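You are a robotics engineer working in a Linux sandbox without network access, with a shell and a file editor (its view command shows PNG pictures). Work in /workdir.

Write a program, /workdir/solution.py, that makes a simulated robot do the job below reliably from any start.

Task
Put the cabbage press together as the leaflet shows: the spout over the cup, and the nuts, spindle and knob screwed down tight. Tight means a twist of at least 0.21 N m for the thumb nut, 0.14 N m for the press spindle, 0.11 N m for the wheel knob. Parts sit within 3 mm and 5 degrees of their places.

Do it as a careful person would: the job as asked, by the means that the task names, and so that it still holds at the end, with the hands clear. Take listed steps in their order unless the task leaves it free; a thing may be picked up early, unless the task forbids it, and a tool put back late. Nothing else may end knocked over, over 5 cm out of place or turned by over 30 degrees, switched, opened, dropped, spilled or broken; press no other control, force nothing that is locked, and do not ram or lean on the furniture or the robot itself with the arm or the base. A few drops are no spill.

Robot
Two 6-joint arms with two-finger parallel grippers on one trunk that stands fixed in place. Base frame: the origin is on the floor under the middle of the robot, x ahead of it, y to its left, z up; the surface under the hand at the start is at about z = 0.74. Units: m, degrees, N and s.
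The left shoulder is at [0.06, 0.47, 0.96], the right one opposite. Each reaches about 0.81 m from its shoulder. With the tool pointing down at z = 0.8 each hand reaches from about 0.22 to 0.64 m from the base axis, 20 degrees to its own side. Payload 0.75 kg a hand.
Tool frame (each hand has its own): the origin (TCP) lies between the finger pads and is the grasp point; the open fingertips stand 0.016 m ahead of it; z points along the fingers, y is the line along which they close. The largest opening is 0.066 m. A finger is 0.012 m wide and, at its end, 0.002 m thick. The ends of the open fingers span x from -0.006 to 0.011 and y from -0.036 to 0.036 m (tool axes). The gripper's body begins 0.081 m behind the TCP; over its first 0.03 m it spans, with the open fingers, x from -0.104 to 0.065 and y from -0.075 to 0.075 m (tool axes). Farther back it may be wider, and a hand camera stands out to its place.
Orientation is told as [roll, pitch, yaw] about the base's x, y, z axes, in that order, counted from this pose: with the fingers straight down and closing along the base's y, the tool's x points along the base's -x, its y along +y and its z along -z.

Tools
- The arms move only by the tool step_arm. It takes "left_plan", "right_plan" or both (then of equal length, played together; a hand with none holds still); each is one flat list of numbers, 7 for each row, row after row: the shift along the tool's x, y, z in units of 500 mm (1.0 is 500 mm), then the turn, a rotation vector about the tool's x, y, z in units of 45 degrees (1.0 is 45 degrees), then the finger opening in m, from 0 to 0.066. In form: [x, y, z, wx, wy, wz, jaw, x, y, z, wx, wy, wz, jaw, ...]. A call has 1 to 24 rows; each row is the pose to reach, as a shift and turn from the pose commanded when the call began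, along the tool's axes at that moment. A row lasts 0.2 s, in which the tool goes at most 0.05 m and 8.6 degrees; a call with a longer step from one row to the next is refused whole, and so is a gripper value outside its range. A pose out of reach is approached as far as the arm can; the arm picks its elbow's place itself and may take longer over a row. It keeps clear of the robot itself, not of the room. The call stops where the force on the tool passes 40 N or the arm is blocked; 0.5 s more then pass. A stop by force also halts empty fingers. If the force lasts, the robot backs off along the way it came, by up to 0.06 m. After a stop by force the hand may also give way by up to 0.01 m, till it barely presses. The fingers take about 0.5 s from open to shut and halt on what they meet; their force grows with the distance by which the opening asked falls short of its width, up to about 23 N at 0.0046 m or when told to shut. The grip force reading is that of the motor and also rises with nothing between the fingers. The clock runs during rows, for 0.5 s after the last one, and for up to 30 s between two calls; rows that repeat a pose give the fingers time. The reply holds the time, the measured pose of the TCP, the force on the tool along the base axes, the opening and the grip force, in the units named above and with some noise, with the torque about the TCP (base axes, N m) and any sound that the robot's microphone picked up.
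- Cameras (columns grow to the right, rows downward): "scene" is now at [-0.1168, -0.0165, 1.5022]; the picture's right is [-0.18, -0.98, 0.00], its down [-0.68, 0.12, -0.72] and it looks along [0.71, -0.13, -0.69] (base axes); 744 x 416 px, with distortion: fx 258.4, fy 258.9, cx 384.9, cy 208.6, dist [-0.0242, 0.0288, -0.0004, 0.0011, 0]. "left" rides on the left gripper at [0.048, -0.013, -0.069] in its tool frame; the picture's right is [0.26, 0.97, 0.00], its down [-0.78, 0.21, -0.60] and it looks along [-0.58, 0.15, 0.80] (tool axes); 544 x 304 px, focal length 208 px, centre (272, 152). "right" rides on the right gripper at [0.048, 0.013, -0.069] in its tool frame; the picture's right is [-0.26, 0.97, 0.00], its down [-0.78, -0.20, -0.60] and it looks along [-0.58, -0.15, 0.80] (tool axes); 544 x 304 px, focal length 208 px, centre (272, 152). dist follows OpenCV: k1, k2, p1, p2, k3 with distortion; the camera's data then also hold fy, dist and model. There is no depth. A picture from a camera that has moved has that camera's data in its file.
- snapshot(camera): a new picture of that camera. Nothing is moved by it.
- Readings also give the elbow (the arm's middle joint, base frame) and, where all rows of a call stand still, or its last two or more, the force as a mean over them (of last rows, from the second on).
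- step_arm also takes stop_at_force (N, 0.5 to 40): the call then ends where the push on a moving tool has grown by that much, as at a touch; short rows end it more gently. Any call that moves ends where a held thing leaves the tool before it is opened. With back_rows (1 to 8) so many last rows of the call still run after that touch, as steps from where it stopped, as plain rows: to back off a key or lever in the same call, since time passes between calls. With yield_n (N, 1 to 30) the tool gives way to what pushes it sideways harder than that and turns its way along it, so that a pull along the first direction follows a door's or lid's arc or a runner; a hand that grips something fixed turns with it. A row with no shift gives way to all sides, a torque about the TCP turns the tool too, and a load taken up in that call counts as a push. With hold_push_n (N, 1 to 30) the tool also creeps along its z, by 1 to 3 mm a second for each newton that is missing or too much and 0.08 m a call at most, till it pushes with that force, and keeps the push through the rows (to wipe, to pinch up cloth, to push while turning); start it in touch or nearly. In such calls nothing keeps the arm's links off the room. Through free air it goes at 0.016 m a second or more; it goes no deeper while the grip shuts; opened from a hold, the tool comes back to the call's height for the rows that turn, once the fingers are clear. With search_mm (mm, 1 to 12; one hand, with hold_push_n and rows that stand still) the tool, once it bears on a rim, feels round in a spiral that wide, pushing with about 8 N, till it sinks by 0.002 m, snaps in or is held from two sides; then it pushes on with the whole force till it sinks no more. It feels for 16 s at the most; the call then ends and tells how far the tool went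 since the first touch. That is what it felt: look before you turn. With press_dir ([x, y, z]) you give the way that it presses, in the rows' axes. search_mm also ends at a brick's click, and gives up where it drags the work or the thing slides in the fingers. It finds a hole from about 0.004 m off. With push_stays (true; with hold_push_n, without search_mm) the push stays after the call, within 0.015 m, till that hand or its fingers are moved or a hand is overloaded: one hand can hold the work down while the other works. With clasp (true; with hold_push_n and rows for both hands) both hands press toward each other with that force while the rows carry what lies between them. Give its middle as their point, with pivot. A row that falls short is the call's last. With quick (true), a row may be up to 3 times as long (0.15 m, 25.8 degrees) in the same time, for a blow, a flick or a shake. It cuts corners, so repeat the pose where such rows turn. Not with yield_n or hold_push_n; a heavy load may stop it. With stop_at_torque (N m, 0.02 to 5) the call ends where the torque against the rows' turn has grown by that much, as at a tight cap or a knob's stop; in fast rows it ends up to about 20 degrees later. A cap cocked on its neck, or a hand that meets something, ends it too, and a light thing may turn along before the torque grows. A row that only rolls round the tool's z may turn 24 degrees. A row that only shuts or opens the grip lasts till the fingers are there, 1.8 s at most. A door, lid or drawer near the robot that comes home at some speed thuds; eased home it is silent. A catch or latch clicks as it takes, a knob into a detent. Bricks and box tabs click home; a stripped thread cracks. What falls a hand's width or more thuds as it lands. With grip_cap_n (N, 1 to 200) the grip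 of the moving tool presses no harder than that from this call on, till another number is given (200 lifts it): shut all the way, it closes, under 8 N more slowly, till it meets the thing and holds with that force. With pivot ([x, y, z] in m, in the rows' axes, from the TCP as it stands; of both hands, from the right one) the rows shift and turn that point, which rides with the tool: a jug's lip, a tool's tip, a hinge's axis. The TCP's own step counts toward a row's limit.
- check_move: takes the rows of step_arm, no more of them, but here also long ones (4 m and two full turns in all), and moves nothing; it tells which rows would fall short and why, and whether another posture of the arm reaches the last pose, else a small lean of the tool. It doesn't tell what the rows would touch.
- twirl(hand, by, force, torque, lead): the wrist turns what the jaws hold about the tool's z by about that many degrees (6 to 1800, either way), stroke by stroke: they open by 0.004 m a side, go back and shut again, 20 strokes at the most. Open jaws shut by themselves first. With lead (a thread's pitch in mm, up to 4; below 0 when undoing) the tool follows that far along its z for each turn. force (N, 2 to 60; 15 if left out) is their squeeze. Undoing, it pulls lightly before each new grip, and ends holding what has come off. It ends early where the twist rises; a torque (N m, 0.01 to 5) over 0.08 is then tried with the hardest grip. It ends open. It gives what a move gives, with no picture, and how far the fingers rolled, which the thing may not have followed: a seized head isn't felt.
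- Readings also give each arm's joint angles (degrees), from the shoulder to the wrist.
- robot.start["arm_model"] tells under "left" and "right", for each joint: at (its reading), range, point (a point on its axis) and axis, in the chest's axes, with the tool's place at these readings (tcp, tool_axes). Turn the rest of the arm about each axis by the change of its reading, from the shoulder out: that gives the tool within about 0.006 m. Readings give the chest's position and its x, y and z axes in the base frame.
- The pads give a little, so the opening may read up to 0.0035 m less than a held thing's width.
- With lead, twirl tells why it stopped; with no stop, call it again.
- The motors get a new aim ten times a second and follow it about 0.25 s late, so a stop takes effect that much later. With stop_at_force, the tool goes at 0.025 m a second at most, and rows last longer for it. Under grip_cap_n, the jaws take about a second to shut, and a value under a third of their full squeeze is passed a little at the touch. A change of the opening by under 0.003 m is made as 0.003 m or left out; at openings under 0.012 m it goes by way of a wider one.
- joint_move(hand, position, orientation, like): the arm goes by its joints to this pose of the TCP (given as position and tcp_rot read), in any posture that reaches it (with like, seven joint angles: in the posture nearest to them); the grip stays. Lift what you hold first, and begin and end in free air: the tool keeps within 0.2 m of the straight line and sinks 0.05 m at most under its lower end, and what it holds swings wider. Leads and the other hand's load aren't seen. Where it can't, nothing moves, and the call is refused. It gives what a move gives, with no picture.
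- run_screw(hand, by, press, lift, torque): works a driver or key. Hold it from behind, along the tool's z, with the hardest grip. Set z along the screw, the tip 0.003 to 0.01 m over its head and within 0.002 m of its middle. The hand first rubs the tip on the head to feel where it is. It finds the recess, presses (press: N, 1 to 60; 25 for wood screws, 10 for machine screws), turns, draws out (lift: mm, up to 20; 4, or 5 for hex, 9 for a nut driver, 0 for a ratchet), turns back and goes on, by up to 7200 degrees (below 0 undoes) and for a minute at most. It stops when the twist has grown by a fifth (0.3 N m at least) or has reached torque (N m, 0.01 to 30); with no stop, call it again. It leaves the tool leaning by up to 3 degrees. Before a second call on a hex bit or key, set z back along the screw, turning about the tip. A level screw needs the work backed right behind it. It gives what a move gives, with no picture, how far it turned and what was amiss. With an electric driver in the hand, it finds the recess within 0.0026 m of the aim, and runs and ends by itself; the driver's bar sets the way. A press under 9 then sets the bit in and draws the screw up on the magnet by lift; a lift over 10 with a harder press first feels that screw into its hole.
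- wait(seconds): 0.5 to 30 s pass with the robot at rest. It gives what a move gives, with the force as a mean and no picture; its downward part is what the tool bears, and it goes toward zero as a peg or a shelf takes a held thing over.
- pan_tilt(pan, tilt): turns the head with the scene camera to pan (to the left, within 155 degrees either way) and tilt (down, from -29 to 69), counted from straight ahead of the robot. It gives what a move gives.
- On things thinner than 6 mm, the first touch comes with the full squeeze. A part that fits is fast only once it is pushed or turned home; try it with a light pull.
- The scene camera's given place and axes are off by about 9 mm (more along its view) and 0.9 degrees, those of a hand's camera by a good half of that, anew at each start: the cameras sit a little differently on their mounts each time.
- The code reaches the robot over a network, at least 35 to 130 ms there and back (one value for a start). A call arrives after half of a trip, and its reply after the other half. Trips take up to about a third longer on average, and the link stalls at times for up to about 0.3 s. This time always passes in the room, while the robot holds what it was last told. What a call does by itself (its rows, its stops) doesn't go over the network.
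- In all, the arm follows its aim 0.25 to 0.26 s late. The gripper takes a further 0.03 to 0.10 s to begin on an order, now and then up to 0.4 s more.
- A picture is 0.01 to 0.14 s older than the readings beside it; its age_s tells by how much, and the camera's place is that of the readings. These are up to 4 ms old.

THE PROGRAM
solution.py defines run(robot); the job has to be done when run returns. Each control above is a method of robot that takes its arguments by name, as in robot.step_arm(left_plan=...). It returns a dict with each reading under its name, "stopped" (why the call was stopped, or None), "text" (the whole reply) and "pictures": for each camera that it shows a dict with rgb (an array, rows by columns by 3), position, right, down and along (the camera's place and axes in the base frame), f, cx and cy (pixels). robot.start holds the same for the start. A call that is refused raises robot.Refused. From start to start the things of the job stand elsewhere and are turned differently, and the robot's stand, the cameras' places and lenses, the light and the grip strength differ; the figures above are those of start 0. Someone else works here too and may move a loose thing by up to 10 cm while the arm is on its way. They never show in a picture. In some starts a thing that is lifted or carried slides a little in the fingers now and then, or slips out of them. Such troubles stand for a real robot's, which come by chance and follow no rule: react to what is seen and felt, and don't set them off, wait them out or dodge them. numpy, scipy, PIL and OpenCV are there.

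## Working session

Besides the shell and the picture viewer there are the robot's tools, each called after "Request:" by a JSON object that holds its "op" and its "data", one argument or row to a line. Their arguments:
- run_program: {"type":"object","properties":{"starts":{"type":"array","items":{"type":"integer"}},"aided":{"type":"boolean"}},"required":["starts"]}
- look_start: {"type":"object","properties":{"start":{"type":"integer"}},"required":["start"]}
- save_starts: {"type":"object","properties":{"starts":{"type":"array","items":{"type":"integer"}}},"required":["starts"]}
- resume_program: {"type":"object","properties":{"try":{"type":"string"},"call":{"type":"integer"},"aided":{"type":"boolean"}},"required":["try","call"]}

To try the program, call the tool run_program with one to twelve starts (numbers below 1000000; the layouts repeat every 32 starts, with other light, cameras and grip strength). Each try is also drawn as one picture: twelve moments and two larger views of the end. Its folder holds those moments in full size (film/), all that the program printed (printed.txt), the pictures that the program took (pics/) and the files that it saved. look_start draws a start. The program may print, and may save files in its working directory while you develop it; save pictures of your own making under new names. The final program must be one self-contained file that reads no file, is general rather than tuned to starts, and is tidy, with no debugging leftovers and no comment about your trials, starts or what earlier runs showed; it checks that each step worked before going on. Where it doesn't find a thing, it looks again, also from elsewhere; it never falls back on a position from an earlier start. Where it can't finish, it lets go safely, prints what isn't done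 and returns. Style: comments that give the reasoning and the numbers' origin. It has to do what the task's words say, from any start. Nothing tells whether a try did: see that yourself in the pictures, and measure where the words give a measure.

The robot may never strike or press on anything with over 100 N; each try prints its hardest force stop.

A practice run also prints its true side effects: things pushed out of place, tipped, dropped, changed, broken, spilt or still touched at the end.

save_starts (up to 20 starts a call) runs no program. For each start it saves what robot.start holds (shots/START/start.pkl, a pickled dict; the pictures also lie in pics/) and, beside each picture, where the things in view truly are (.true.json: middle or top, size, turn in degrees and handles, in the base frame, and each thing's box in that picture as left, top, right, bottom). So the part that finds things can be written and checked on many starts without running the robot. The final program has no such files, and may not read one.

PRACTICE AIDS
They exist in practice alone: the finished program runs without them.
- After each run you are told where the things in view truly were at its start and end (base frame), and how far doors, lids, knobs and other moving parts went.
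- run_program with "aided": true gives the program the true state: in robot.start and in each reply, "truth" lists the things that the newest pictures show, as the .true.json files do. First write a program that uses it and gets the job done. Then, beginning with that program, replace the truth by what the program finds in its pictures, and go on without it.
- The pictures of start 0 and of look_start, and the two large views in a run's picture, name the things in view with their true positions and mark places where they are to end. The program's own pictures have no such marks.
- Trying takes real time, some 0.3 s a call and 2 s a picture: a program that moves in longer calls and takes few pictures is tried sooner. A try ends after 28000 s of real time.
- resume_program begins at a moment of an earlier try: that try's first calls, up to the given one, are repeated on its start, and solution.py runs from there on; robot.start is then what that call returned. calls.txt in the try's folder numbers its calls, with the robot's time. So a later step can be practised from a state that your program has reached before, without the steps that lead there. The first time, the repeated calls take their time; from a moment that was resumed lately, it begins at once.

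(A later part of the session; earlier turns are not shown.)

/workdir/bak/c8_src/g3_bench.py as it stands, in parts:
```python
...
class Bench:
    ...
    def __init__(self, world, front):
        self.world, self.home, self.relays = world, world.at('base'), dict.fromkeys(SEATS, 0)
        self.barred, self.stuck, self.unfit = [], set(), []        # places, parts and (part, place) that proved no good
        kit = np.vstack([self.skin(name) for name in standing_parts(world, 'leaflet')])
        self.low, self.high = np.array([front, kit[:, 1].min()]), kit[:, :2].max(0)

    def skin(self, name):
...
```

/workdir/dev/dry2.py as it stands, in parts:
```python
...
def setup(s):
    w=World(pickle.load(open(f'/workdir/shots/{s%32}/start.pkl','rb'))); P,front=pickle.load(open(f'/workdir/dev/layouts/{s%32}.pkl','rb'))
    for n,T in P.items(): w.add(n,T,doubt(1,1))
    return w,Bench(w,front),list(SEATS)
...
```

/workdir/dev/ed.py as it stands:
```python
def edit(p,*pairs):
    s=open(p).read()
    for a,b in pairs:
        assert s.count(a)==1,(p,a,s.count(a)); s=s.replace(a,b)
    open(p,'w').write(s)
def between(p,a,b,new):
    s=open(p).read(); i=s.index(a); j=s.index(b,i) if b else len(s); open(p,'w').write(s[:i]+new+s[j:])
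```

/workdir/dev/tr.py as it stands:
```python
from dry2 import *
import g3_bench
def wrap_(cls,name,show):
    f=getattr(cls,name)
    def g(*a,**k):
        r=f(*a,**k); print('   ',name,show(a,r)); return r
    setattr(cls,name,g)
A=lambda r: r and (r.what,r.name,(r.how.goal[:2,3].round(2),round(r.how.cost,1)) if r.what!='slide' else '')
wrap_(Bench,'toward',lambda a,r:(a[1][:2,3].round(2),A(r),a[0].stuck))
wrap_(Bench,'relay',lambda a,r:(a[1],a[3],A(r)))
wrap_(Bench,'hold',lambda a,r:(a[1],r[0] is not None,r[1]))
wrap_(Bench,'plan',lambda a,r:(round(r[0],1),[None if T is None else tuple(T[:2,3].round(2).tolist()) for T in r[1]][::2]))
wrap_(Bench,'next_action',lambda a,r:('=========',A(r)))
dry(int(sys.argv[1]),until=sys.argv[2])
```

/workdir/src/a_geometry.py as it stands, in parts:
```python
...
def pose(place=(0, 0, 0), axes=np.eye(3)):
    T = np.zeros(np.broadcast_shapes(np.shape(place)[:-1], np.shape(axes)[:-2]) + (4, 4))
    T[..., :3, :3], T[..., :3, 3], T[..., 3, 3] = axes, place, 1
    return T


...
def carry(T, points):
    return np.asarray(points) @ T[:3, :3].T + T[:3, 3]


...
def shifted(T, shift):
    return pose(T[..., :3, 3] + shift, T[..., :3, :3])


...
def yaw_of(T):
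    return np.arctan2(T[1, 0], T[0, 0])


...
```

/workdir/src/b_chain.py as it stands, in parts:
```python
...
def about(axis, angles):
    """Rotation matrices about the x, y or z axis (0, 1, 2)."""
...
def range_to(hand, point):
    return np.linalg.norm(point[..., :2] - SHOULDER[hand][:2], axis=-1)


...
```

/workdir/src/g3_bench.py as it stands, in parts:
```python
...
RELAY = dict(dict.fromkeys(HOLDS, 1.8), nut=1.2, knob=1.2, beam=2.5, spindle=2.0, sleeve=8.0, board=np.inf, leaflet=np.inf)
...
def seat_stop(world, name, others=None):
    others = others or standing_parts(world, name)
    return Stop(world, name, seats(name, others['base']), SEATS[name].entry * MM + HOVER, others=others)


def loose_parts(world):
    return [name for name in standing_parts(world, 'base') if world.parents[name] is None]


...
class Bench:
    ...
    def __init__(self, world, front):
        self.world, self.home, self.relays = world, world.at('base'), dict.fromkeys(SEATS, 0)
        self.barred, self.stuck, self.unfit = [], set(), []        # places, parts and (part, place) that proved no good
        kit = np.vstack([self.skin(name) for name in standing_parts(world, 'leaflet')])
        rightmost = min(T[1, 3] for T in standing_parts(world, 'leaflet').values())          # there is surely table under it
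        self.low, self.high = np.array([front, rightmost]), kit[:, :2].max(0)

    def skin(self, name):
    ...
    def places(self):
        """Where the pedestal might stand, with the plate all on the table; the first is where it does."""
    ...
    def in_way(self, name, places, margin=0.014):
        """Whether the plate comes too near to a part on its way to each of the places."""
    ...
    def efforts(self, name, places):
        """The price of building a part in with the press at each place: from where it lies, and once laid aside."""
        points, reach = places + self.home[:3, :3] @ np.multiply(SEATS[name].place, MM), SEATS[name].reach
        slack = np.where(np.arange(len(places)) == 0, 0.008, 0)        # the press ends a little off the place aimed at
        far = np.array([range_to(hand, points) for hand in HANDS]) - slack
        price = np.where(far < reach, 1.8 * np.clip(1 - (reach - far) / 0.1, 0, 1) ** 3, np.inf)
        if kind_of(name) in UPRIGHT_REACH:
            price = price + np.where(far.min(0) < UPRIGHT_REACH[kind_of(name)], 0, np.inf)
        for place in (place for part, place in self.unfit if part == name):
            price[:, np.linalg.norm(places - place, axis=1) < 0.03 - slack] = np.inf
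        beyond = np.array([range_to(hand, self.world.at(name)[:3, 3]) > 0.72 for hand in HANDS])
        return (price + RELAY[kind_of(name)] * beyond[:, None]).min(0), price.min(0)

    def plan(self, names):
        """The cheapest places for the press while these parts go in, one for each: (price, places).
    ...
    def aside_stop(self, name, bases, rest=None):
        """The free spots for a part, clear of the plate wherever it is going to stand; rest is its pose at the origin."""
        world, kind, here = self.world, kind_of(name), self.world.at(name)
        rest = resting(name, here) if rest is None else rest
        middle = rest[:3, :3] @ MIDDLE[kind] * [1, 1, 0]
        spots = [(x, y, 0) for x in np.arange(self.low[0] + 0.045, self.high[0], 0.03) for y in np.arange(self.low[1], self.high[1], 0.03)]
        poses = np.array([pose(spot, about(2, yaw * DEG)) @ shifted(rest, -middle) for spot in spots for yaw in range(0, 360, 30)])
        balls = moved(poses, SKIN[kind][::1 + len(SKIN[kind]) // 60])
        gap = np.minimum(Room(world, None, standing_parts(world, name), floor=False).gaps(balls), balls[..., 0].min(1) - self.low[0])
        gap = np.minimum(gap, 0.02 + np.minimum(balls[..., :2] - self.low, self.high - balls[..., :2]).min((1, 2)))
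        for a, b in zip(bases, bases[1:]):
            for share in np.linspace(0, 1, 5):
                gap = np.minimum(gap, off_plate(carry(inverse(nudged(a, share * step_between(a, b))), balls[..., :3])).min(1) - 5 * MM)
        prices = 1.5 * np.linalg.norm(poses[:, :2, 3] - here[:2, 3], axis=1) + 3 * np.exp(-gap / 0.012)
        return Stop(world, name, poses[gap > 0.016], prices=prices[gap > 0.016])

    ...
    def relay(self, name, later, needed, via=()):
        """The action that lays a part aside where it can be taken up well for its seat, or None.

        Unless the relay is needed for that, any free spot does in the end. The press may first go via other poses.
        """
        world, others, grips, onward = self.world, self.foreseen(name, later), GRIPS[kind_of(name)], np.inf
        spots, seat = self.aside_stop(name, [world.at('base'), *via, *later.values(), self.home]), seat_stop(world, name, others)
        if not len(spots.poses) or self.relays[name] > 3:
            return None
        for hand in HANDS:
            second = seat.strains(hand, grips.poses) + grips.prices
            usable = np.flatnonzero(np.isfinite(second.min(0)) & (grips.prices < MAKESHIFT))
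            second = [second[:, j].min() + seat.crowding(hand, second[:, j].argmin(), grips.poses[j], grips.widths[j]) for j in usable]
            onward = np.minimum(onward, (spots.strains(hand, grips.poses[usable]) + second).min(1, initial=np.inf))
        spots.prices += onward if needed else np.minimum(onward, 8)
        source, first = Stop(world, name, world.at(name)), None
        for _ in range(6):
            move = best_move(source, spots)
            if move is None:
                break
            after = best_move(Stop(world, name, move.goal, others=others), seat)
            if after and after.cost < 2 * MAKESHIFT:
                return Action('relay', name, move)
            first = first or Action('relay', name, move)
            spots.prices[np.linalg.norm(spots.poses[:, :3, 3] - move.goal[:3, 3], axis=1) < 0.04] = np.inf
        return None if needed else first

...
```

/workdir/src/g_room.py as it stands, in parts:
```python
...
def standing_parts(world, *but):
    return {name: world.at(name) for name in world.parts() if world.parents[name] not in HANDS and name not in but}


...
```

View /workdir/v/a.png

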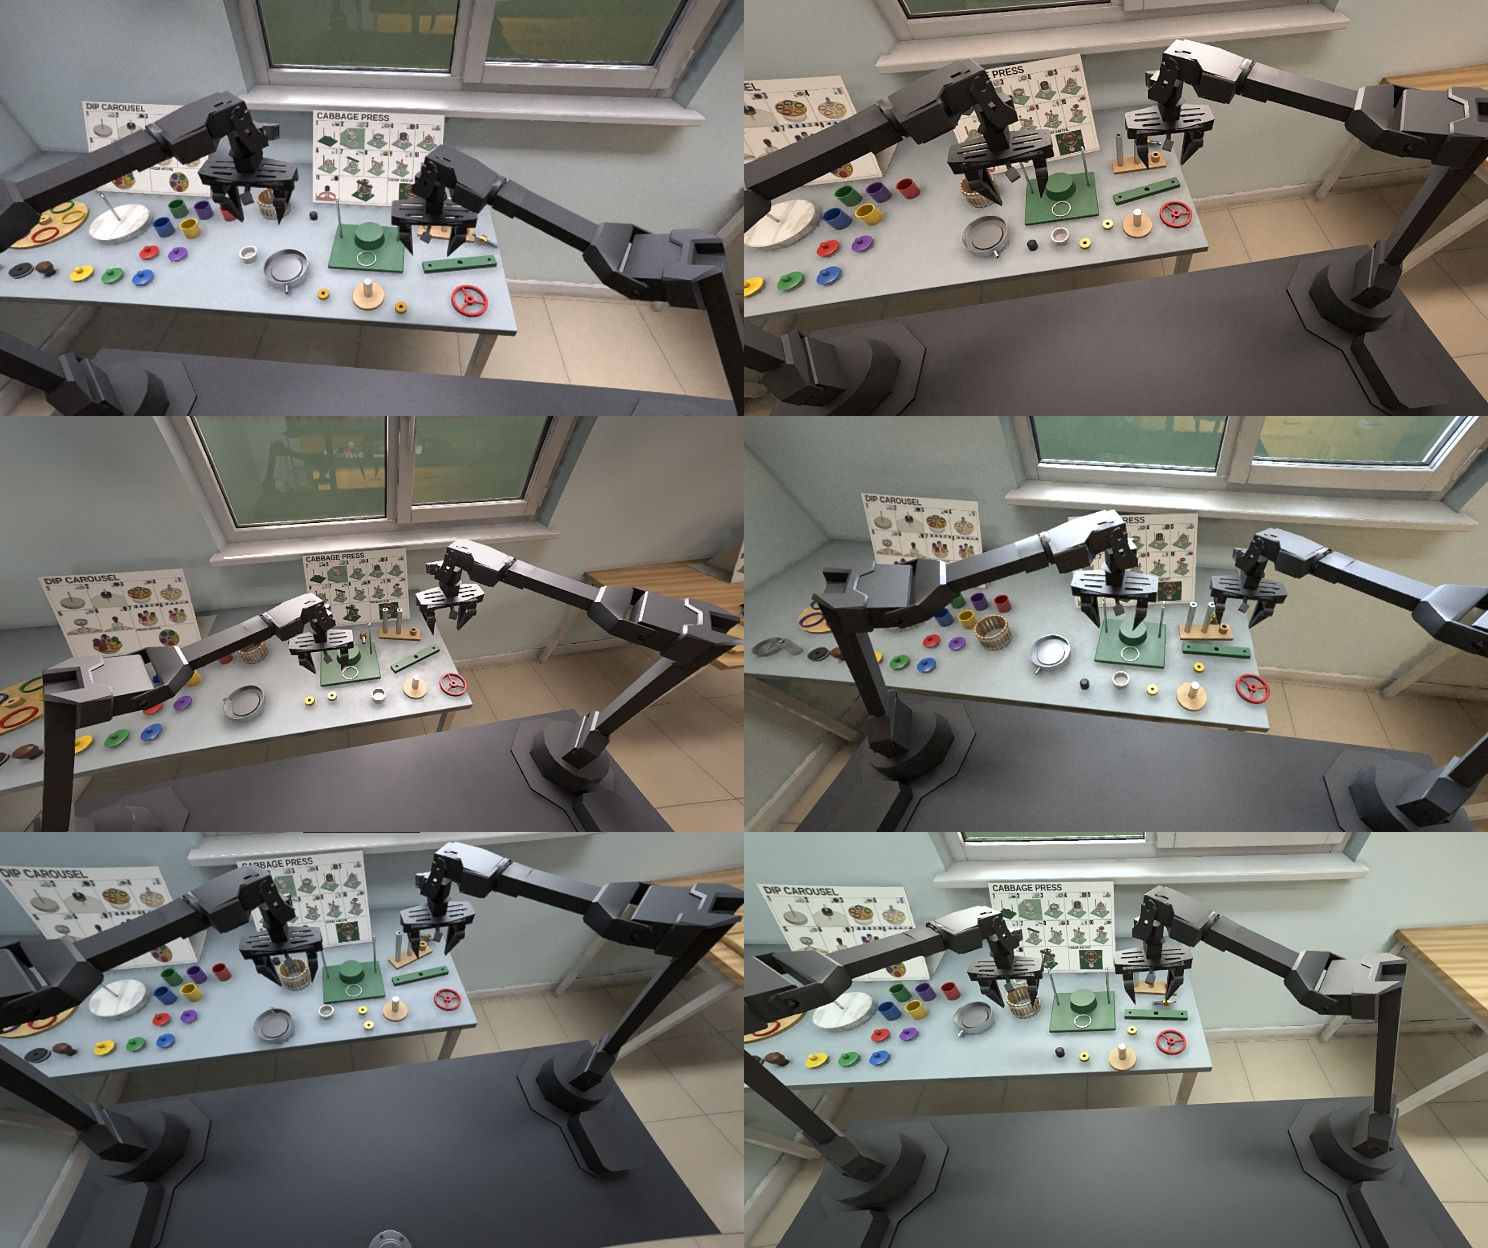

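```bash
cd /workdir/dev; export OMP_NUM_THREADS=1 OPENBLAS_NUM_THREADS=1; python3 - <<'E'
from ed import *
p='/workdir/src/g3_bench.py'
edit(p,
("""        rightmost = min(T[1, 3] for T in standing_parts(world, 'leaflet').values())          # there is surely table under it
        self.low, self.high = np.array([front, rightmost]), kit[:, :2].max(0)
""","""        self.low, self.high = np.array([front, kit[:, 1].min()]), kit[:, :2].max(0)
"""),
("""        spots = [(x, y, 0) for x in np.arange(self.low[0] + 0.045, self.high[0], 0.03) for y in np.arange(self.low[1], self.high[1], 0.03)]
        poses = np.array([pose(spot, about(2, yaw * DEG)) @ shifted(rest, -middle) for spot in spots for yaw in range(0, 360, 30)])
""","""        first, near = self.low + 0.045, np.arange(-0.06, 0.061, 0.015)        # the middle stays well inside the table's edges
        spots = [(x, y) for x in np.arange(first[0], self.high[0], 0.03) for y in np.arange(first[1], self.high[1], 0.03)]
        spots += [spot for spot in carry(here, MIDDLE[kind])[:2] + [(x, y) for x in near for y in near] if (spot > first).all()]
        poses = np.array([pose((*spot, 0), about(2, yaw_of(here) + turn * DEG)) @ shifted(rest, -middle)
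                          for spot in spots for turn in range(0, 360, 30)])
"""),
("""        gap = np.minimum(gap, 0.02 + np.minimum(balls[..., :2] - self.low, self.high - balls[..., :2]).min((1, 2)))
""","""        gap = np.minimum(gap, 0.02 + (self.high - balls[..., :2]).min((1, 2)))
"""),
("""        spots, seat = self.aside_stop(name, [world.at('base'), *via, *later.values(), self.home]), seat_stop(world, name, others)
""","""        bases = [world.at('base'), *via, *islice(later.values(), list(later).index(name) + 1)]
        spots, seat = self.aside_stop(name, bases), seat_stop(world, name, others)
"""))
E
(python3 dry2.py -e 5 11 0 1 2 3 > /tmp/a.txt &  python3 dry2.py -e 4 6 7 8 9 10 > /tmp/b.txt; wait); cat /tmp/a.txt /tmp/b.txt
```

```text
5 (0.595,0.11):.... >>(0.52,0.07). ~slt:r4.3. ~nut:r2.5 >>(0.46,0.07).. >>(0.46,0.01). >>(0.46,0.09) ~spe:r2.2 spe:r1.5 whl:r3.3. >>(0.59,0.11) [20 acts 35s]
11 (0.546,0.11):.... ~nut:l1.2 ~nut:r1.8 ~bem:r1.4 >>(0.42,-0.04) >>(0.40,-0.04)..... spe:r2.8.. >>(0.54,0.11) [18 acts 63s]
0 (0.545,0.01):. ~nut:r2.0 >>(0.41,-0.02)...... >>(0.41,-0.05).. ~spe:r11.9 spe:r3.0.. >>(0.54,0.01) [17 acts 33s]
1 (0.494,0.01):.... >>(0.47,-0.03).... >>(0.41,-0.05). spe:r3.7.. >>(0.49,0.01) [15 acts 49s]
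2 (0.497,0.06):.... ~nut:l1.1 >>(0.36,0.01)..... ~spe:r5.4 spe:r1.5.. >>(0.49,0.06) [16 acts 38s]
3 (0.548,0.01):. ~nut:r1.2 >>(0.42,0.00)... >>(0.41,-0.05)..... spe:r2.1.. >>(0.54,0.00) [16 acts 52s]
4 (0.492,0.06): ~spe:r8.8.... ~nut:l1.1 >>(0.36,0.01)..... spe:r2.3.. >>(0.48,0.06) [16 acts 69s]
6 (0.590,0.06): >>(0.45,0.03).... >>(0.45,-0.02)..... >>(0.45,-0.09) spe:r2.6.. >>(0.58,0.05) [16 acts 36s]
7 (0.448,0.11):...... bem:l3.1 >>(0.39,0.06).. spe:r3.6.. >>(0.44,0.11) [14 acts 20s]
8 (0.539,0.11):.... ~nut:l1.3 >>(0.40,0.06). slt:r3.1... ~spe:r7.3 spe:l3.9.. >>(0.53,0.10) [16 acts 38s]
9 (0.593,-0.04): ~nut:r1.8 ~nut:r2.1 >>(0.45,-0.04).... >>(0.45,-0.16)..... spe:r2.1. ~knb:l1.8. >>(0.59,-0.05) [18 acts 54s]
10 (0.549,0.01): ~spe:l4.7 ~nut:l1.6 >>(0.48,-0.02)..... slt:r2.9.. >>(0.41,-0.05). spe:l1.6.. >>(0.54,0.00) [17 acts 89s]
```

```bash
cd /workdir/dev; export OMP_NUM_THREADS=1 OPENBLAS_NUM_THREADS=1; sed -i 's/^dry(int(sys.argv\[1\]),until=sys.argv\[2\])/dry(int(sys.argv[1]),"-e" in sys.argv,until=sys.argv[2])/' tr.py; python3 tr.py 5 beam -e 2>&1 | tail -60 | cut -c1-220
```

```text
    plan (np.float64(18.4), [None, None, (0.52, 0.07), (0.52, 0.07), (0.46, 0.16), (0.46, 0.16)])
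    plan (np.float64(19.0), [None, None, (0.46, 0.16), (0.46, 0.16), (0.46, 0.16), (0.46, 0.16)])
    next_action ('=========', ('put', 'cup', (array([0.52, 0.11]), np.float64(0.4))))
    plan (np.float64(18.4), [None, None, (0.52, 0.07), (0.52, 0.07), (0.46, 0.16), (0.46, 0.16)])
    plan (np.float64(19.0), [None, None, (0.46, 0.16), (0.46, 0.16), (0.46, 0.16), (0.46, 0.16)])
    next_action ('=========', ('put', 'pan', (array([0.6 , 0.11]), np.float64(0.6))))
    plan (np.float64(18.4), [None, (0.52, 0.07), (0.52, 0.07), (0.46, 0.16), (0.46, 0.16)])
    plan (np.float64(19.0), [None, (0.46, 0.16), (0.46, 0.16), (0.46, 0.16), (0.46, 0.16)])
    next_action ('=========', ('put', 'basket', (array([0.6 , 0.11]), np.float64(0.8))))
    plan (np.float64(18.4), [None, (0.52, 0.07), (0.52, 0.07), (0.46, 0.16), (0.46, 0.16)])
    plan (np.float64(18.9), [None, (0.46, 0.16), (0.46, 0.16), (0.46, 0.16), (0.46, 0.16)])
    next_action ('=========', ('put', 'plunger', (array([0.6 , 0.11]), np.float64(0.9))))
    plan (np.float64(17.9), [(0.52, 0.07), (0.52, 0.07), (0.46, 0.16), (0.46, 0.16)])
    plan (np.float64(18.4), [(0.46, 0.16), (0.46, 0.16), (0.46, 0.16), (0.46, 0.16)])
    hold ('left', True, [])
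    hold ('right', True, [])
    toward (array([0.52, 0.07]), ('slide', 'base', ''), set())
    next_action ('=========', ('slide', 'base', ''))
    plan (np.float64(16.0), [None, None, (0.51, -0.15), (0.51, -0.15)])
    plan (np.float64(17.8), [None, None, (0.46, -0.16), (0.46, -0.16)])
    next_action ('=========', ('put', 'sleeve right', (array([ 0.52, -0.02]), np.float64(1.5))))
    plan (np.float64(16.0), [None, None, (0.51, -0.15), (0.51, -0.15)])
    plan (np.float64(17.8), [None, (0.52, -0.06), (0.46, -0.16), (0.46, -0.16)])
    relay ('sleeve left', True, ('relay', 'sleeve left', (array([ 0.39, -0.08]), np.float64(4.3))))
    next_action ('=========', ('relay', 'sleeve left', (array([ 0.39, -0.08]), np.float64(4.3))))
    plan (np.float64(8.0), [None, None, (0.51, -0.15), (0.51, -0.15)])
    plan (np.float64(9.8), [None, (0.52, -0.06), (0.46, -0.16), (0.46, -0.16)])
    next_action ('=========', ('put', 'sleeve left', (array([0.52, 0.15]), np.float64(0.4))))
5 (0.595,0.11):.... >>(0.52,0.07). ~slt:r4.3. [8 acts 19s]
```

```bash
cd /workdir/dev; export OMP_NUM_THREADS=1 OPENBLAS_NUM_THREADS=1; cat > /tmp/t.py <<'E'
import sys; sys.path[:0]=['/workdir/dev']
from dry2 import *
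w,B,todo=setup(5)
for r in (8,30):
    RELAY['sleeve']=r
    p,way=B.plan(todo); print(r,round(p,1),[None if T is None else tuple(T[:2,3].round(2).tolist()) for T in way])
pl=B.places(); print(B.low,pl[1:,0].min(),pl[1:,1].min(),pl[1:,1].max())
for n in loose_parts(w): print(n,w.at(n)[:3,3].round(3),[round(float(range_to(h,w.at(n)[:3,3])),3) for h in HANDS])
for y in (.07,.05,.03,.01,-.01):
    P=np.array([[pl[1:,0].min(),y,TABLE]]); print(y,[n for n in loose_parts(w) if B.in_way(n,P)[0]],B.efforts('sleeve left',np.vstack([pl[:1],P]))[0][1])
E
python3 /tmp/t.py
```

```text
8 18.4 [None, None, None, None, (0.52, 0.07), (0.52, 0.07), (0.52, 0.07), (0.52, 0.07), (0.46, 0.16), (0.46, 0.16), (0.46, 0.16), (0.46, 0.16)]
30 40.4 [None, None, None, None, (0.52, 0.07), (0.52, 0.07), (0.52, 0.07), (0.52, 0.07), (0.46, 0.16), (0.46, 0.16), (0.46, 0.16), (0.46, 0.16)]
[ 0.341 -0.272] 0.45856970065500335 -0.16 0.1900000000000003
leaflet [0.772 0.113 0.74 ] [0.797, 0.921]
board [ 0.651 -0.119  0.74 ] [0.835, 0.688]
spindle [ 0.594 -0.266  0.748] [0.909, 0.572]
sleeve left [ 0.657 -0.06   0.751] [0.798, 0.724]
basket [0.714 0.436 0.74 ] [0.655, 1.117]
pan [0.466 0.325 0.739] [0.431, 0.892]
sleeve right [ 0.652 -0.115  0.751] [0.832, 0.691]
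beam [ 0.524 -0.149  0.74 ] [0.773, 0.564]
plunger [0.403 0.094 0.74 ] [0.509, 0.66]
cup [0.506 0.446 0.74 ] [0.446, 1.018]
nut left [0.395 0.209 0.74 ] [0.425, 0.757]
nut right [0.371 0.009 0.74 ] [0.557, 0.571]
wheel [ 0.408 -0.165  0.74 ] [0.724, 0.462]
knob [0.687 0.301 0.74 ] [0.649, 0.994]
0.07 ['plunger', 'nut left', 'nut right'] 30.0
0.05 ['beam', 'plunger', 'nut right'] 30.0
0.03 ['beam', 'plunger', 'nut right'] 30.0
0.01 ['board', 'beam', 'plunger', 'nut right'] 30.0
-0.01 ['board', 'beam', 'plunger', 'nut right', 'wheel'] 30.0
```

```bash
cd /workdir/dev; export OMP_NUM_THREADS=1 OPENBLAS_NUM_THREADS=1; python3 - <<'E'
from ed import *
p='/workdir/src/g3_bench.py'
edit(p,
("""        beyond = np.array([range_to(hand, self.world.at(name)[:3, 3]) > 0.72 for hand in HANDS])
""","""        ranges = np.array([range_to(hand, self.world.at(name)[:3, 3]) for hand in HANDS])
        beyond = ranges > max(0.72, ranges.min())        # such a hand gets the part only by way of the other one
"""))
E
(python3 dry2.py -e 5 > /tmp/a.txt &  python3 dry2.py 5 > /tmp/b.txt; wait); cat /tmp/a.txt /tmp/b.txt; cat ../src/j_skills.py
```

```text
5 (0.595,0.11):.... >>(0.52,0.07). ~nut:l1.5 >>(0.46,0.07) ~bem:r6.3 >>(0.47,0.00) slt:r3.1... >>(0.46,0.09) ~spe:r2.2 spe:r1.5 whl:r3.3. >>(0.59,0.11) [20 acts 48s]
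5 (0.595,0.11):.... >>(0.52,0.07). ~nut:l1.5 >>(0.46,0.07) ~bem:r6.3 >>(0.46,0.01) slt:r3.1... >>(0.46,0.09) ~spe:r2.3 spe:r1.5 whl:r3.3. >>(0.59,0.11) [20 acts 43s]
from i_eyes import *

# ----------------------------------------------------------------------------
# Taking parts up and putting them in their places.
# ----------------------------------------------------------------------------

PRESS = 5 * MM                           # overtravel that makes the soft arm bear on a thing with about 3 N


class Carrying:
    """One part on its way in one hand."""

    def __init__(self, arms, eyes, name, hand):
        self.arms, self.eyes, self.world, self.name, self.hand = arms, eyes, arms.world, name, hand
        self.cameras, self.parent, self.target = [hand], None, None

    def check(self, stopped, doing):
        if stopped:
            raise Trouble(f'{doing} the {self.name}: {stopped}')

    def take(self, move, rise):
        """Grip the part and lift it straight up."""
        arms, world, name, hand = self.arms, self.world, self.name, self.hand
        arms.jaw[hand] = min(move.width + AIR, WIDE)
        arms.travel(hand, backed_off(world.at(name) @ move.grip))
        for distance in (0.02, 0):
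            if not self.eyes.look(hand, name):
                world.lost.add(name)
                raise Trouble(f'the {name} is not where it was')
            arms.settle(hand, backed_off(world.at(name) @ move.grip, distance), across=1.5 * MM, tries=2 if distance else 4)
        self.eyes.look(hand, name)
        arms.grip(hand, 0)
        if abs(world.opening[hand] - move.width + 1 * MM) > 3.5 * MM:
            world.lost.add(name)
            raise Trouble(f'the grip on the {name} is {world.opening[hand] / MM:.0f} mm wide')
        world.attach(name, hand)
        world.loosen(name, world.play(name, (0.7, 2, 0.7), (1, 1.5, 1)))
        self.check(arms.glide(hand, shifted(world.at(hand), rise * EZ)), 'lifting')
        self.eyes.look(hand, name)
        note('   in hand', (step_between(inverse(move.grip), world.poses[name]) / ([MM] * 3 + [DEG] * 3)).round(1))  #dev

    def foot(self):
        return self.world.poses[self.name][:3, 3]

    def goal(self):
        return self.world.at(self.parent) @ self.target

    def miss(self):
        """Where the part's foot is, seen from its goal."""
        return self.world.at(self.name)[:3, 3] - self.goal()[:3, 3]

    def tool_for(self, height):
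        return shifted(self.goal(), height * EZ) @ inverse(self.world.poses[self.name])

    def look(self):
        for camera in self.cameras:
            self.eyes.look_at_press(camera, self.name) if self.parent else self.eyes.look(camera, self.name)
        note('   AT', self.name, (self.miss() / MM).round(1), 'lean', (self.world.at(self.name)[:2, 2] / DEG).round(1)); truth_of(kind_of(self.name))  #dev

    def arrive(self, stop, parent):
        """Carry the part to above the stop's best pose for it."""
        world, goal = self.world, best_goal(stop, self.hand)
        if goal is None:
            raise Trouble(f'the {self.name} lies badly in the hand')
        self.parent, self.target = parent, inverse(world.at(parent)) @ goal
        self.arms.travel(self.hand, self.tool_for(stop.rise))
        world.loosen(self.name, world.play(self.name, (0.3, 0.1, 0.3), (0.7, 0.7, 0.3)))

    def call_watcher(self, height):
        """The other hand's camera comes to see the guide from the side."""
        if len(self.cameras) == 1 and self.eyes.face(OTHER[self.hand], self.goal()[:3, 3] + height * EZ, 0.2, 55 * DEG):
            self.cameras.append(OTHER[self.hand])

    def line_up(self, height):
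        """Bring the part over its guide, by what the cameras see."""
        for above, across in ((12 * MM, 2 * MM), (5 * MM, 1 * MM)):
            self.look()
            if self.miss()[2] > height + above - 4 * MM or above < 6 * MM:
                self.arms.settle(self.hand, self.tool_for(height + above), self.foot(), across, upward=3 * MM)

    def bear_down(self, height, within, guided=False):
        """Lower the part to that height, and wiggle it while it is held up. True if it got there."""
        arms = self.arms
        self.check(arms.dip(self.hand, self.foot(), self.miss()[2] - height + PRESS), 'lowering')
        for radius in (2.5, 4, 6) if guided else (1.2, 2.2, 3.2):
            note('   DOWN', self.name, (self.miss() / MM).round(1), 'wanted', round(height / MM, 1))  #dev
            if self.miss()[2] < height + within:
                break
            self.check(arms.wiggle(self.hand, self.foot(), self.goal()[:3, 3], radius * MM, PRESS + 1 * MM, guided), 'wiggling')
        self.world.loosen(self.name, self.world.play(self.name, (0.5, 0.1, 0.5), (0.5, 1, 0.3)))
        self.look()
        return self.miss()[2] < height + within

    def enter(self, entry):
        """Get the part into the guide that begins that far over its goal."""
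        depth = min(entry, 4 * MM)
        for _ in range(4):
            self.line_up(entry)
            if self.bear_down(entry - depth, 2 * MM) and size(self.miss()[:2]) < (2.5 if depth else 1.5) * MM:
                return
            self.check(self.arms.dip(self.hand, self.foot(), -0.008), 'lifting')
            self.call_watcher(entry)
        raise Trouble(f'the {self.name} does not go in')

    def sink(self):
        """Lower the part along its guide, by stretches short enough that a jam stays gentle."""
        for _ in range(9):
            left = self.miss()[2]
            if left < 10 * MM:
                break
            wanted = max(left - 0.035, 5 * MM)
            self.check(self.arms.glide(self.hand, self.tool_for(wanted), 0.008), 'lowering')
            if self.miss()[2] > wanted + 8 * MM:
                self.bear_down(self.miss()[2] - 4 * MM, 1.5 * MM, guided=True)
        if self.miss()[2] > 2 * MM and not self.bear_down(0, 3 * MM) and self.miss()[2] > 8 * MM:
            raise Trouble(f'the {self.name} does not go all the way down')

    def release(self):
        arms, world, hand = self.arms, self.world, self.hand
        arms.relax(hand)                 # a push that is left would jerk the opening fingers
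        world.attach(self.name, None)
        arms.grip(hand, world.opening[hand] + AIR + 1 * MM)
        world.loosen(self.name, doubt(1, 1.5))
        self.check(arms.glide(hand, backed_off(world.at(hand))), 'leaving')

    def build_in(self, watched):
        """Put the part on its seat in the press."""
        world, name, entry = self.world, self.name, SEATS[self.name].entry * MM
        self.arrive(seat_stop(world, name), 'base')
        if watched:
            self.call_watcher(entry)
        self.enter(entry)
        self.sink()
        self.release()
        if entry > 8 * MM:               # a long guide holds the part on its axis, however it has turned in the fingers
            world.loosen(name, doubt(np.array([3, 3, 1]), 3))
            upright = pose(self.goal()[:3, 3], about(2, yaw_of(world.at(name))))
            world.assume(name, 'base', upright, np.eye(6)[[0, 1, 3, 4]], (1 * MM, 1 * MM, 1 * DEG, 1 * DEG))

    def lay_down(self, stop):
        """Put the part on the table."""
        self.arrive(stop, None)
        self.look()
        self.arms.settle(self.hand, self.tool_for(8 * MM), self.foot(), across=4 * MM, upward=3 * MM, tries=2)
        self.check(self.arms.glide(self.hand, self.tool_for(-PRESS), 0.004), 'lowering')
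        self.release()
        self.world.assume(self.name, None, self.goal(), np.eye(6)[2:5], (0.3 * MM, 0.3 * DEG, 0.3 * DEG))
        self.look()


class Sliding:
    """The press on its way to another place, with a hand on each rod; ways are the hands' poses along it."""

    def __init__(self, arms, eyes, goal, ways):
        self.arms, self.eyes, self.world, self.goal, self.ways = arms, eyes, arms.world, goal, ways
        self.start, self.held = self.world.at('base'), {}        # held: where each hand is, from the foot of its rod

    def take_hold(self):
        arms, world = self.arms, self.world
        for hand in HANDS:
            arms.jaw[hand] = POST_OPENING
            arms.travel(hand, self.ways[hand][0] @ pose(-BACK_OFF * EZ))
            if not self.eyes.look_at_press(hand):
                raise Trouble('the press is not where it was')
        planned, self.start = self.start, world.at('base')
        for hand in HANDS:
            grip = shifted(self.ways[hand][0], post_of(hand, self.start) - post_of(hand, planned))
            arms.settle(hand, grip, across=2.5 * MM, upward=5 * MM, tries=2)
        self.set_jaws(0)
        self.held = {hand: world.at(hand)[:3, 3] - post_of(hand, self.start) for hand in HANDS}

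    def set_jaws(self, opening):
        self.arms.jaw = dict.fromkeys(HANDS, opening)
        self.arms.play({hand: [self.arms.aim[hand]] for hand in HANDS})

    def pull(self):
        """The force for each hand. As read from the arms' bend, the bare base takes 12.5 N a hand, and each part
        0.4 of its weight more. Once the nuts hold all together, the hands also bear some of the weight."""
        built = [kind_of(name) for name in self.world.parts() if self.world.parents[name] == 'base']
        lift = 5 * (built.count('nut') == 2)
        drag = 12.5 + 3.6 * sum(WEIGHT.get(kind, 0) for kind in built) - 0.8 * lift
        return 0.9 * drag * unit((self.goal - self.start)[:3, 3] * [1, 1, 0]) + lift * EZ

    def pose_at(self, hand, share):
        """Where the hand is after that share of the way."""
        way = self.ways[hand]
        post = post_of(hand, nudged(self.start, share * step_between(self.start, self.goal)))
        return pose(post + self.held[hand], nudged(way[0], share * step_between(way[0], way[-1]))[:3, :3])

    def haul(self):
        """Go by stretches of 25 mm at most. What a hand lags behind after one is added to its commands for the next."""
        count, trims = int(np.ceil(size((self.goal - self.start)[:2, 3]) / 0.025)), np.zeros((2, 3))
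        for stretch in range(1, count + 4):
            goals = [self.pose_at(hand, min(stretch / count, 1)) for hand in HANDS]
            stopped = self.arms.haul({hand: shifted(T, trim) for hand, T, trim in zip(HANDS, goals, trims)}, self.pull())
            misses = np.array([(T - self.world.at(hand))[:3, 3] * [1, 1, 0] for hand, T in zip(HANDS, goals)])
            note('   SLID', stretch, count, (misses[:, :2] / MM).round(1).tolist())  #dev
            if stopped or min(self.world.opening.values()) < 3.5 * MM:
                raise Trouble(f'sliding the press: {stopped or "a hand has lost its rod"}')
            if stretch < count:
                misses[:, 1] = misses[:, 1].mean()               # the rods' distance cannot change
                trims += np.clip(0.6 * misses, -0.015, 0.015)
            elif size(misses.mean(0)) > 4 * MM:                  # turning it on the spot would take too much force
                trims += np.clip(1.2 * misses.mean(0), -0.012, 0.012)
            else:
                break

    def let_go(self):
        arms, world = self.arms, self.world
        arms.relax(*HANDS)
        left, right = (world.at(hand)[:3, 3] - self.held[hand] for hand in HANDS)
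        now = standing(*(left + right)[:2] / 2, np.arctan2(*(left - right)[1::-1]) - np.pi / 2)
        world.loosen('base', doubt(np.array([5, 5, 0]), np.array([0, 0, 2.5])), step_between(self.start, now) * [1, 1, 0, 0, 0, 1])
        self.set_jaws(POST_OPENING)
        for hand in HANDS:
            arms.glide(hand, world.at(hand) @ pose(-BACK_OFF * EZ))

    def run(self):
        self.take_hold()
        try:
            if min(self.world.opening.values()) < 3.5 * MM:
                raise Trouble('a hand has missed its rod')
            self.haul()
        finally:
            self.let_go()
        if not [name for hand in HANDS for name in self.eyes.look_at_press(hand)]:
            raise Trouble('the press is not where the hands left it')
```

```bash
cd /workdir; cat > solution.py <<'E'
import sys; sys.path[:0]=['/workdir/dev','/workdir/src']
from rec import *
from n_job import *
E
cp solution.py dev/stub.py; cat dev/rec.py; head -20 src/a_geometry.py; cp -r src bak/c12a_src
```

```text
import sys; sys.path[:0]=['/workdir/dev','/workdir/src']
import pickle,copy,time,os,numpy as np
np.set_printoptions(precision=3,suppress=True,linewidth=200)
_f=None; S=dict(n=0,t=0.,stdout=not os.getcwd().startswith('/workdir/runs'),quiet=False,truth=None)
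def note(*a):
    global _f
    if S['quiet']: return
    if S['stdout']: return print(*a)
    if _f is None: _f=open('log.txt','a')
    print(*a,file=_f,flush=True)
log=note
def note_call(arms,control,args):
    r=arms.reading; S['n']+=1; S['t']=r.get('time_s',0); hs=[h for h in('left','right') if h+'_plan' in args or args.get('hand')==h]
    o={k:(np.round(v,3).tolist() if isinstance(v,(list,float)) else v) for k,v in args.items() if not k.endswith('_plan') and k!='hand'}
    s=' '.join(f"{h[0].upper()} n={len(args.get(h+'_plan',[]))//7} p={(arms.world.at(h)[:3,3]*1000).round(1)} F={r[h+'_ft_force']} w={r[h+'_gripper_width']*1000:.1f}/{r[h+'_gripper_force']}" for h in hs)
    if not S['stdout']:
        if control=='step_arm': S['pending']=(S['n'],hs,dict(arms.world.joints),{h:arms.world.held(h) for h in hs},bool(r['stopped']) or len(o)>0,{h:r[h+'_ft_force'] for h in hs})
    extra=[l for l in r['text'].split('\n') if l.strip() and not l.startswith(('time_s','left_','right_','chest','head','left joints','right joints','stops so far'))]
    note(f"      #{S['n']} t={S['t']} {control if control!='step_arm' else ''} {s} {o or ''} {'STOP '+r['stopped'] if r['stopped'] else ''} {' | '.join(extra)}")
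def note_aim(arms):
    if not S['stdout']: pickle.dump((*S['pending'],dict(arms.aim)),open('lag.pkl','ab'))
def note_picture(world,camera,reply):
    S['n']+=1; S['truth']=reply.get('truth'); shot=reply['pictures'][camera]
    if not S['stdout']:
        import cv2
        w=copy.copy(world); w.cov=w.cov.astype(np.float32); os.makedirs('w',exist_ok=True)
        pickle.dump((w,camera,{k:v for k,v in shot.items() if k!='rgb'},S['truth']),open(f"w/{S['n']}.pkl",'wb'))
        cv2.imwrite(f"w/{S['n']}.png",shot['rgb'][...,::-1])
    note(f"      #{S['n']} picture {camera}")
def note_fit(fit,found):
    if found is None or not fit.count: return note(f"        fit {fit.name}: out of sight")
    s=fit.step/([1e-3]*3+[np.pi/180]*3)
    note(f"        fit {fit.name}: {'ok ' if found else 'NO '} q={fit.quality:.2f} n={fit.count} sur={fit.surprise:.0f} step={s.round(1)}")
def checkpoint(job,label):
    note(f"==== {label} after call {S['n']} t={S['t']} cpu={time.process_time():.0f}")
    if not S['stdout']:
        r=job.arms.robot; job.arms.robot=job.robot=None; pickle.dump((job,S['n']),open(f"ck{S['n']}.pkl",'wb')); job.arms.robot=job.robot=r
def resume(robot,run,n):
    job,S['n']=pickle.load(open(f'/workdir/runs/{run}/ck{n}.pkl','rb')); job.arms.robot=job.robot=robot
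    if not hasattr(job.arms,'roughness'): job.arms.bias={h:np.zeros(6) for h in('left','right')}; job.arms.roughness={h:np.ones(6) for h in('left','right')}
    job.__dict__.pop('hands',None)
    note('resumed',run,n,'time',robot.start.get('time_s')); return job
def truth_of(*words):
    for t in S['truth'] or []:
        if any(w in t['name'] for w in words): note('        TRUTH',t['name'],t['centre'],'yaw',t['yaw'],'tilt',t['tilt'],t['foot_top_z'],{k:v for k,v in t.items() if k not in('name','centre','yaw','tilt','foot_top_z','size','box')} or '')
def note_survey(world,front):
    if S['stdout']: return
    pickle.dump(({n:world.at(n) for n in world.parts()},front),open('layout.pkl','wb')); note('SURVEYED t',S['t'],'front',round(front,3),'cpu',round(time.process_time()))
from collections import namedtuple
from itertools import islice

import cv2
import numpy as np
from scipy.ndimage import map_coordinates
from scipy.spatial import cKDTree
from scipy.spatial.transform import Rotation

# ----------------------------------------------------------------------------
# Geometry. Lengths are in m, a pose is a 4 x 4 matrix in the robot's base frame.
# ----------------------------------------------------------------------------

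MM = 0.001
DEG = np.pi / 180
EX, EY, EZ = np.eye(3)
TABLE = 0.74                             # height of the work surface, from the task


def unit(v):
```

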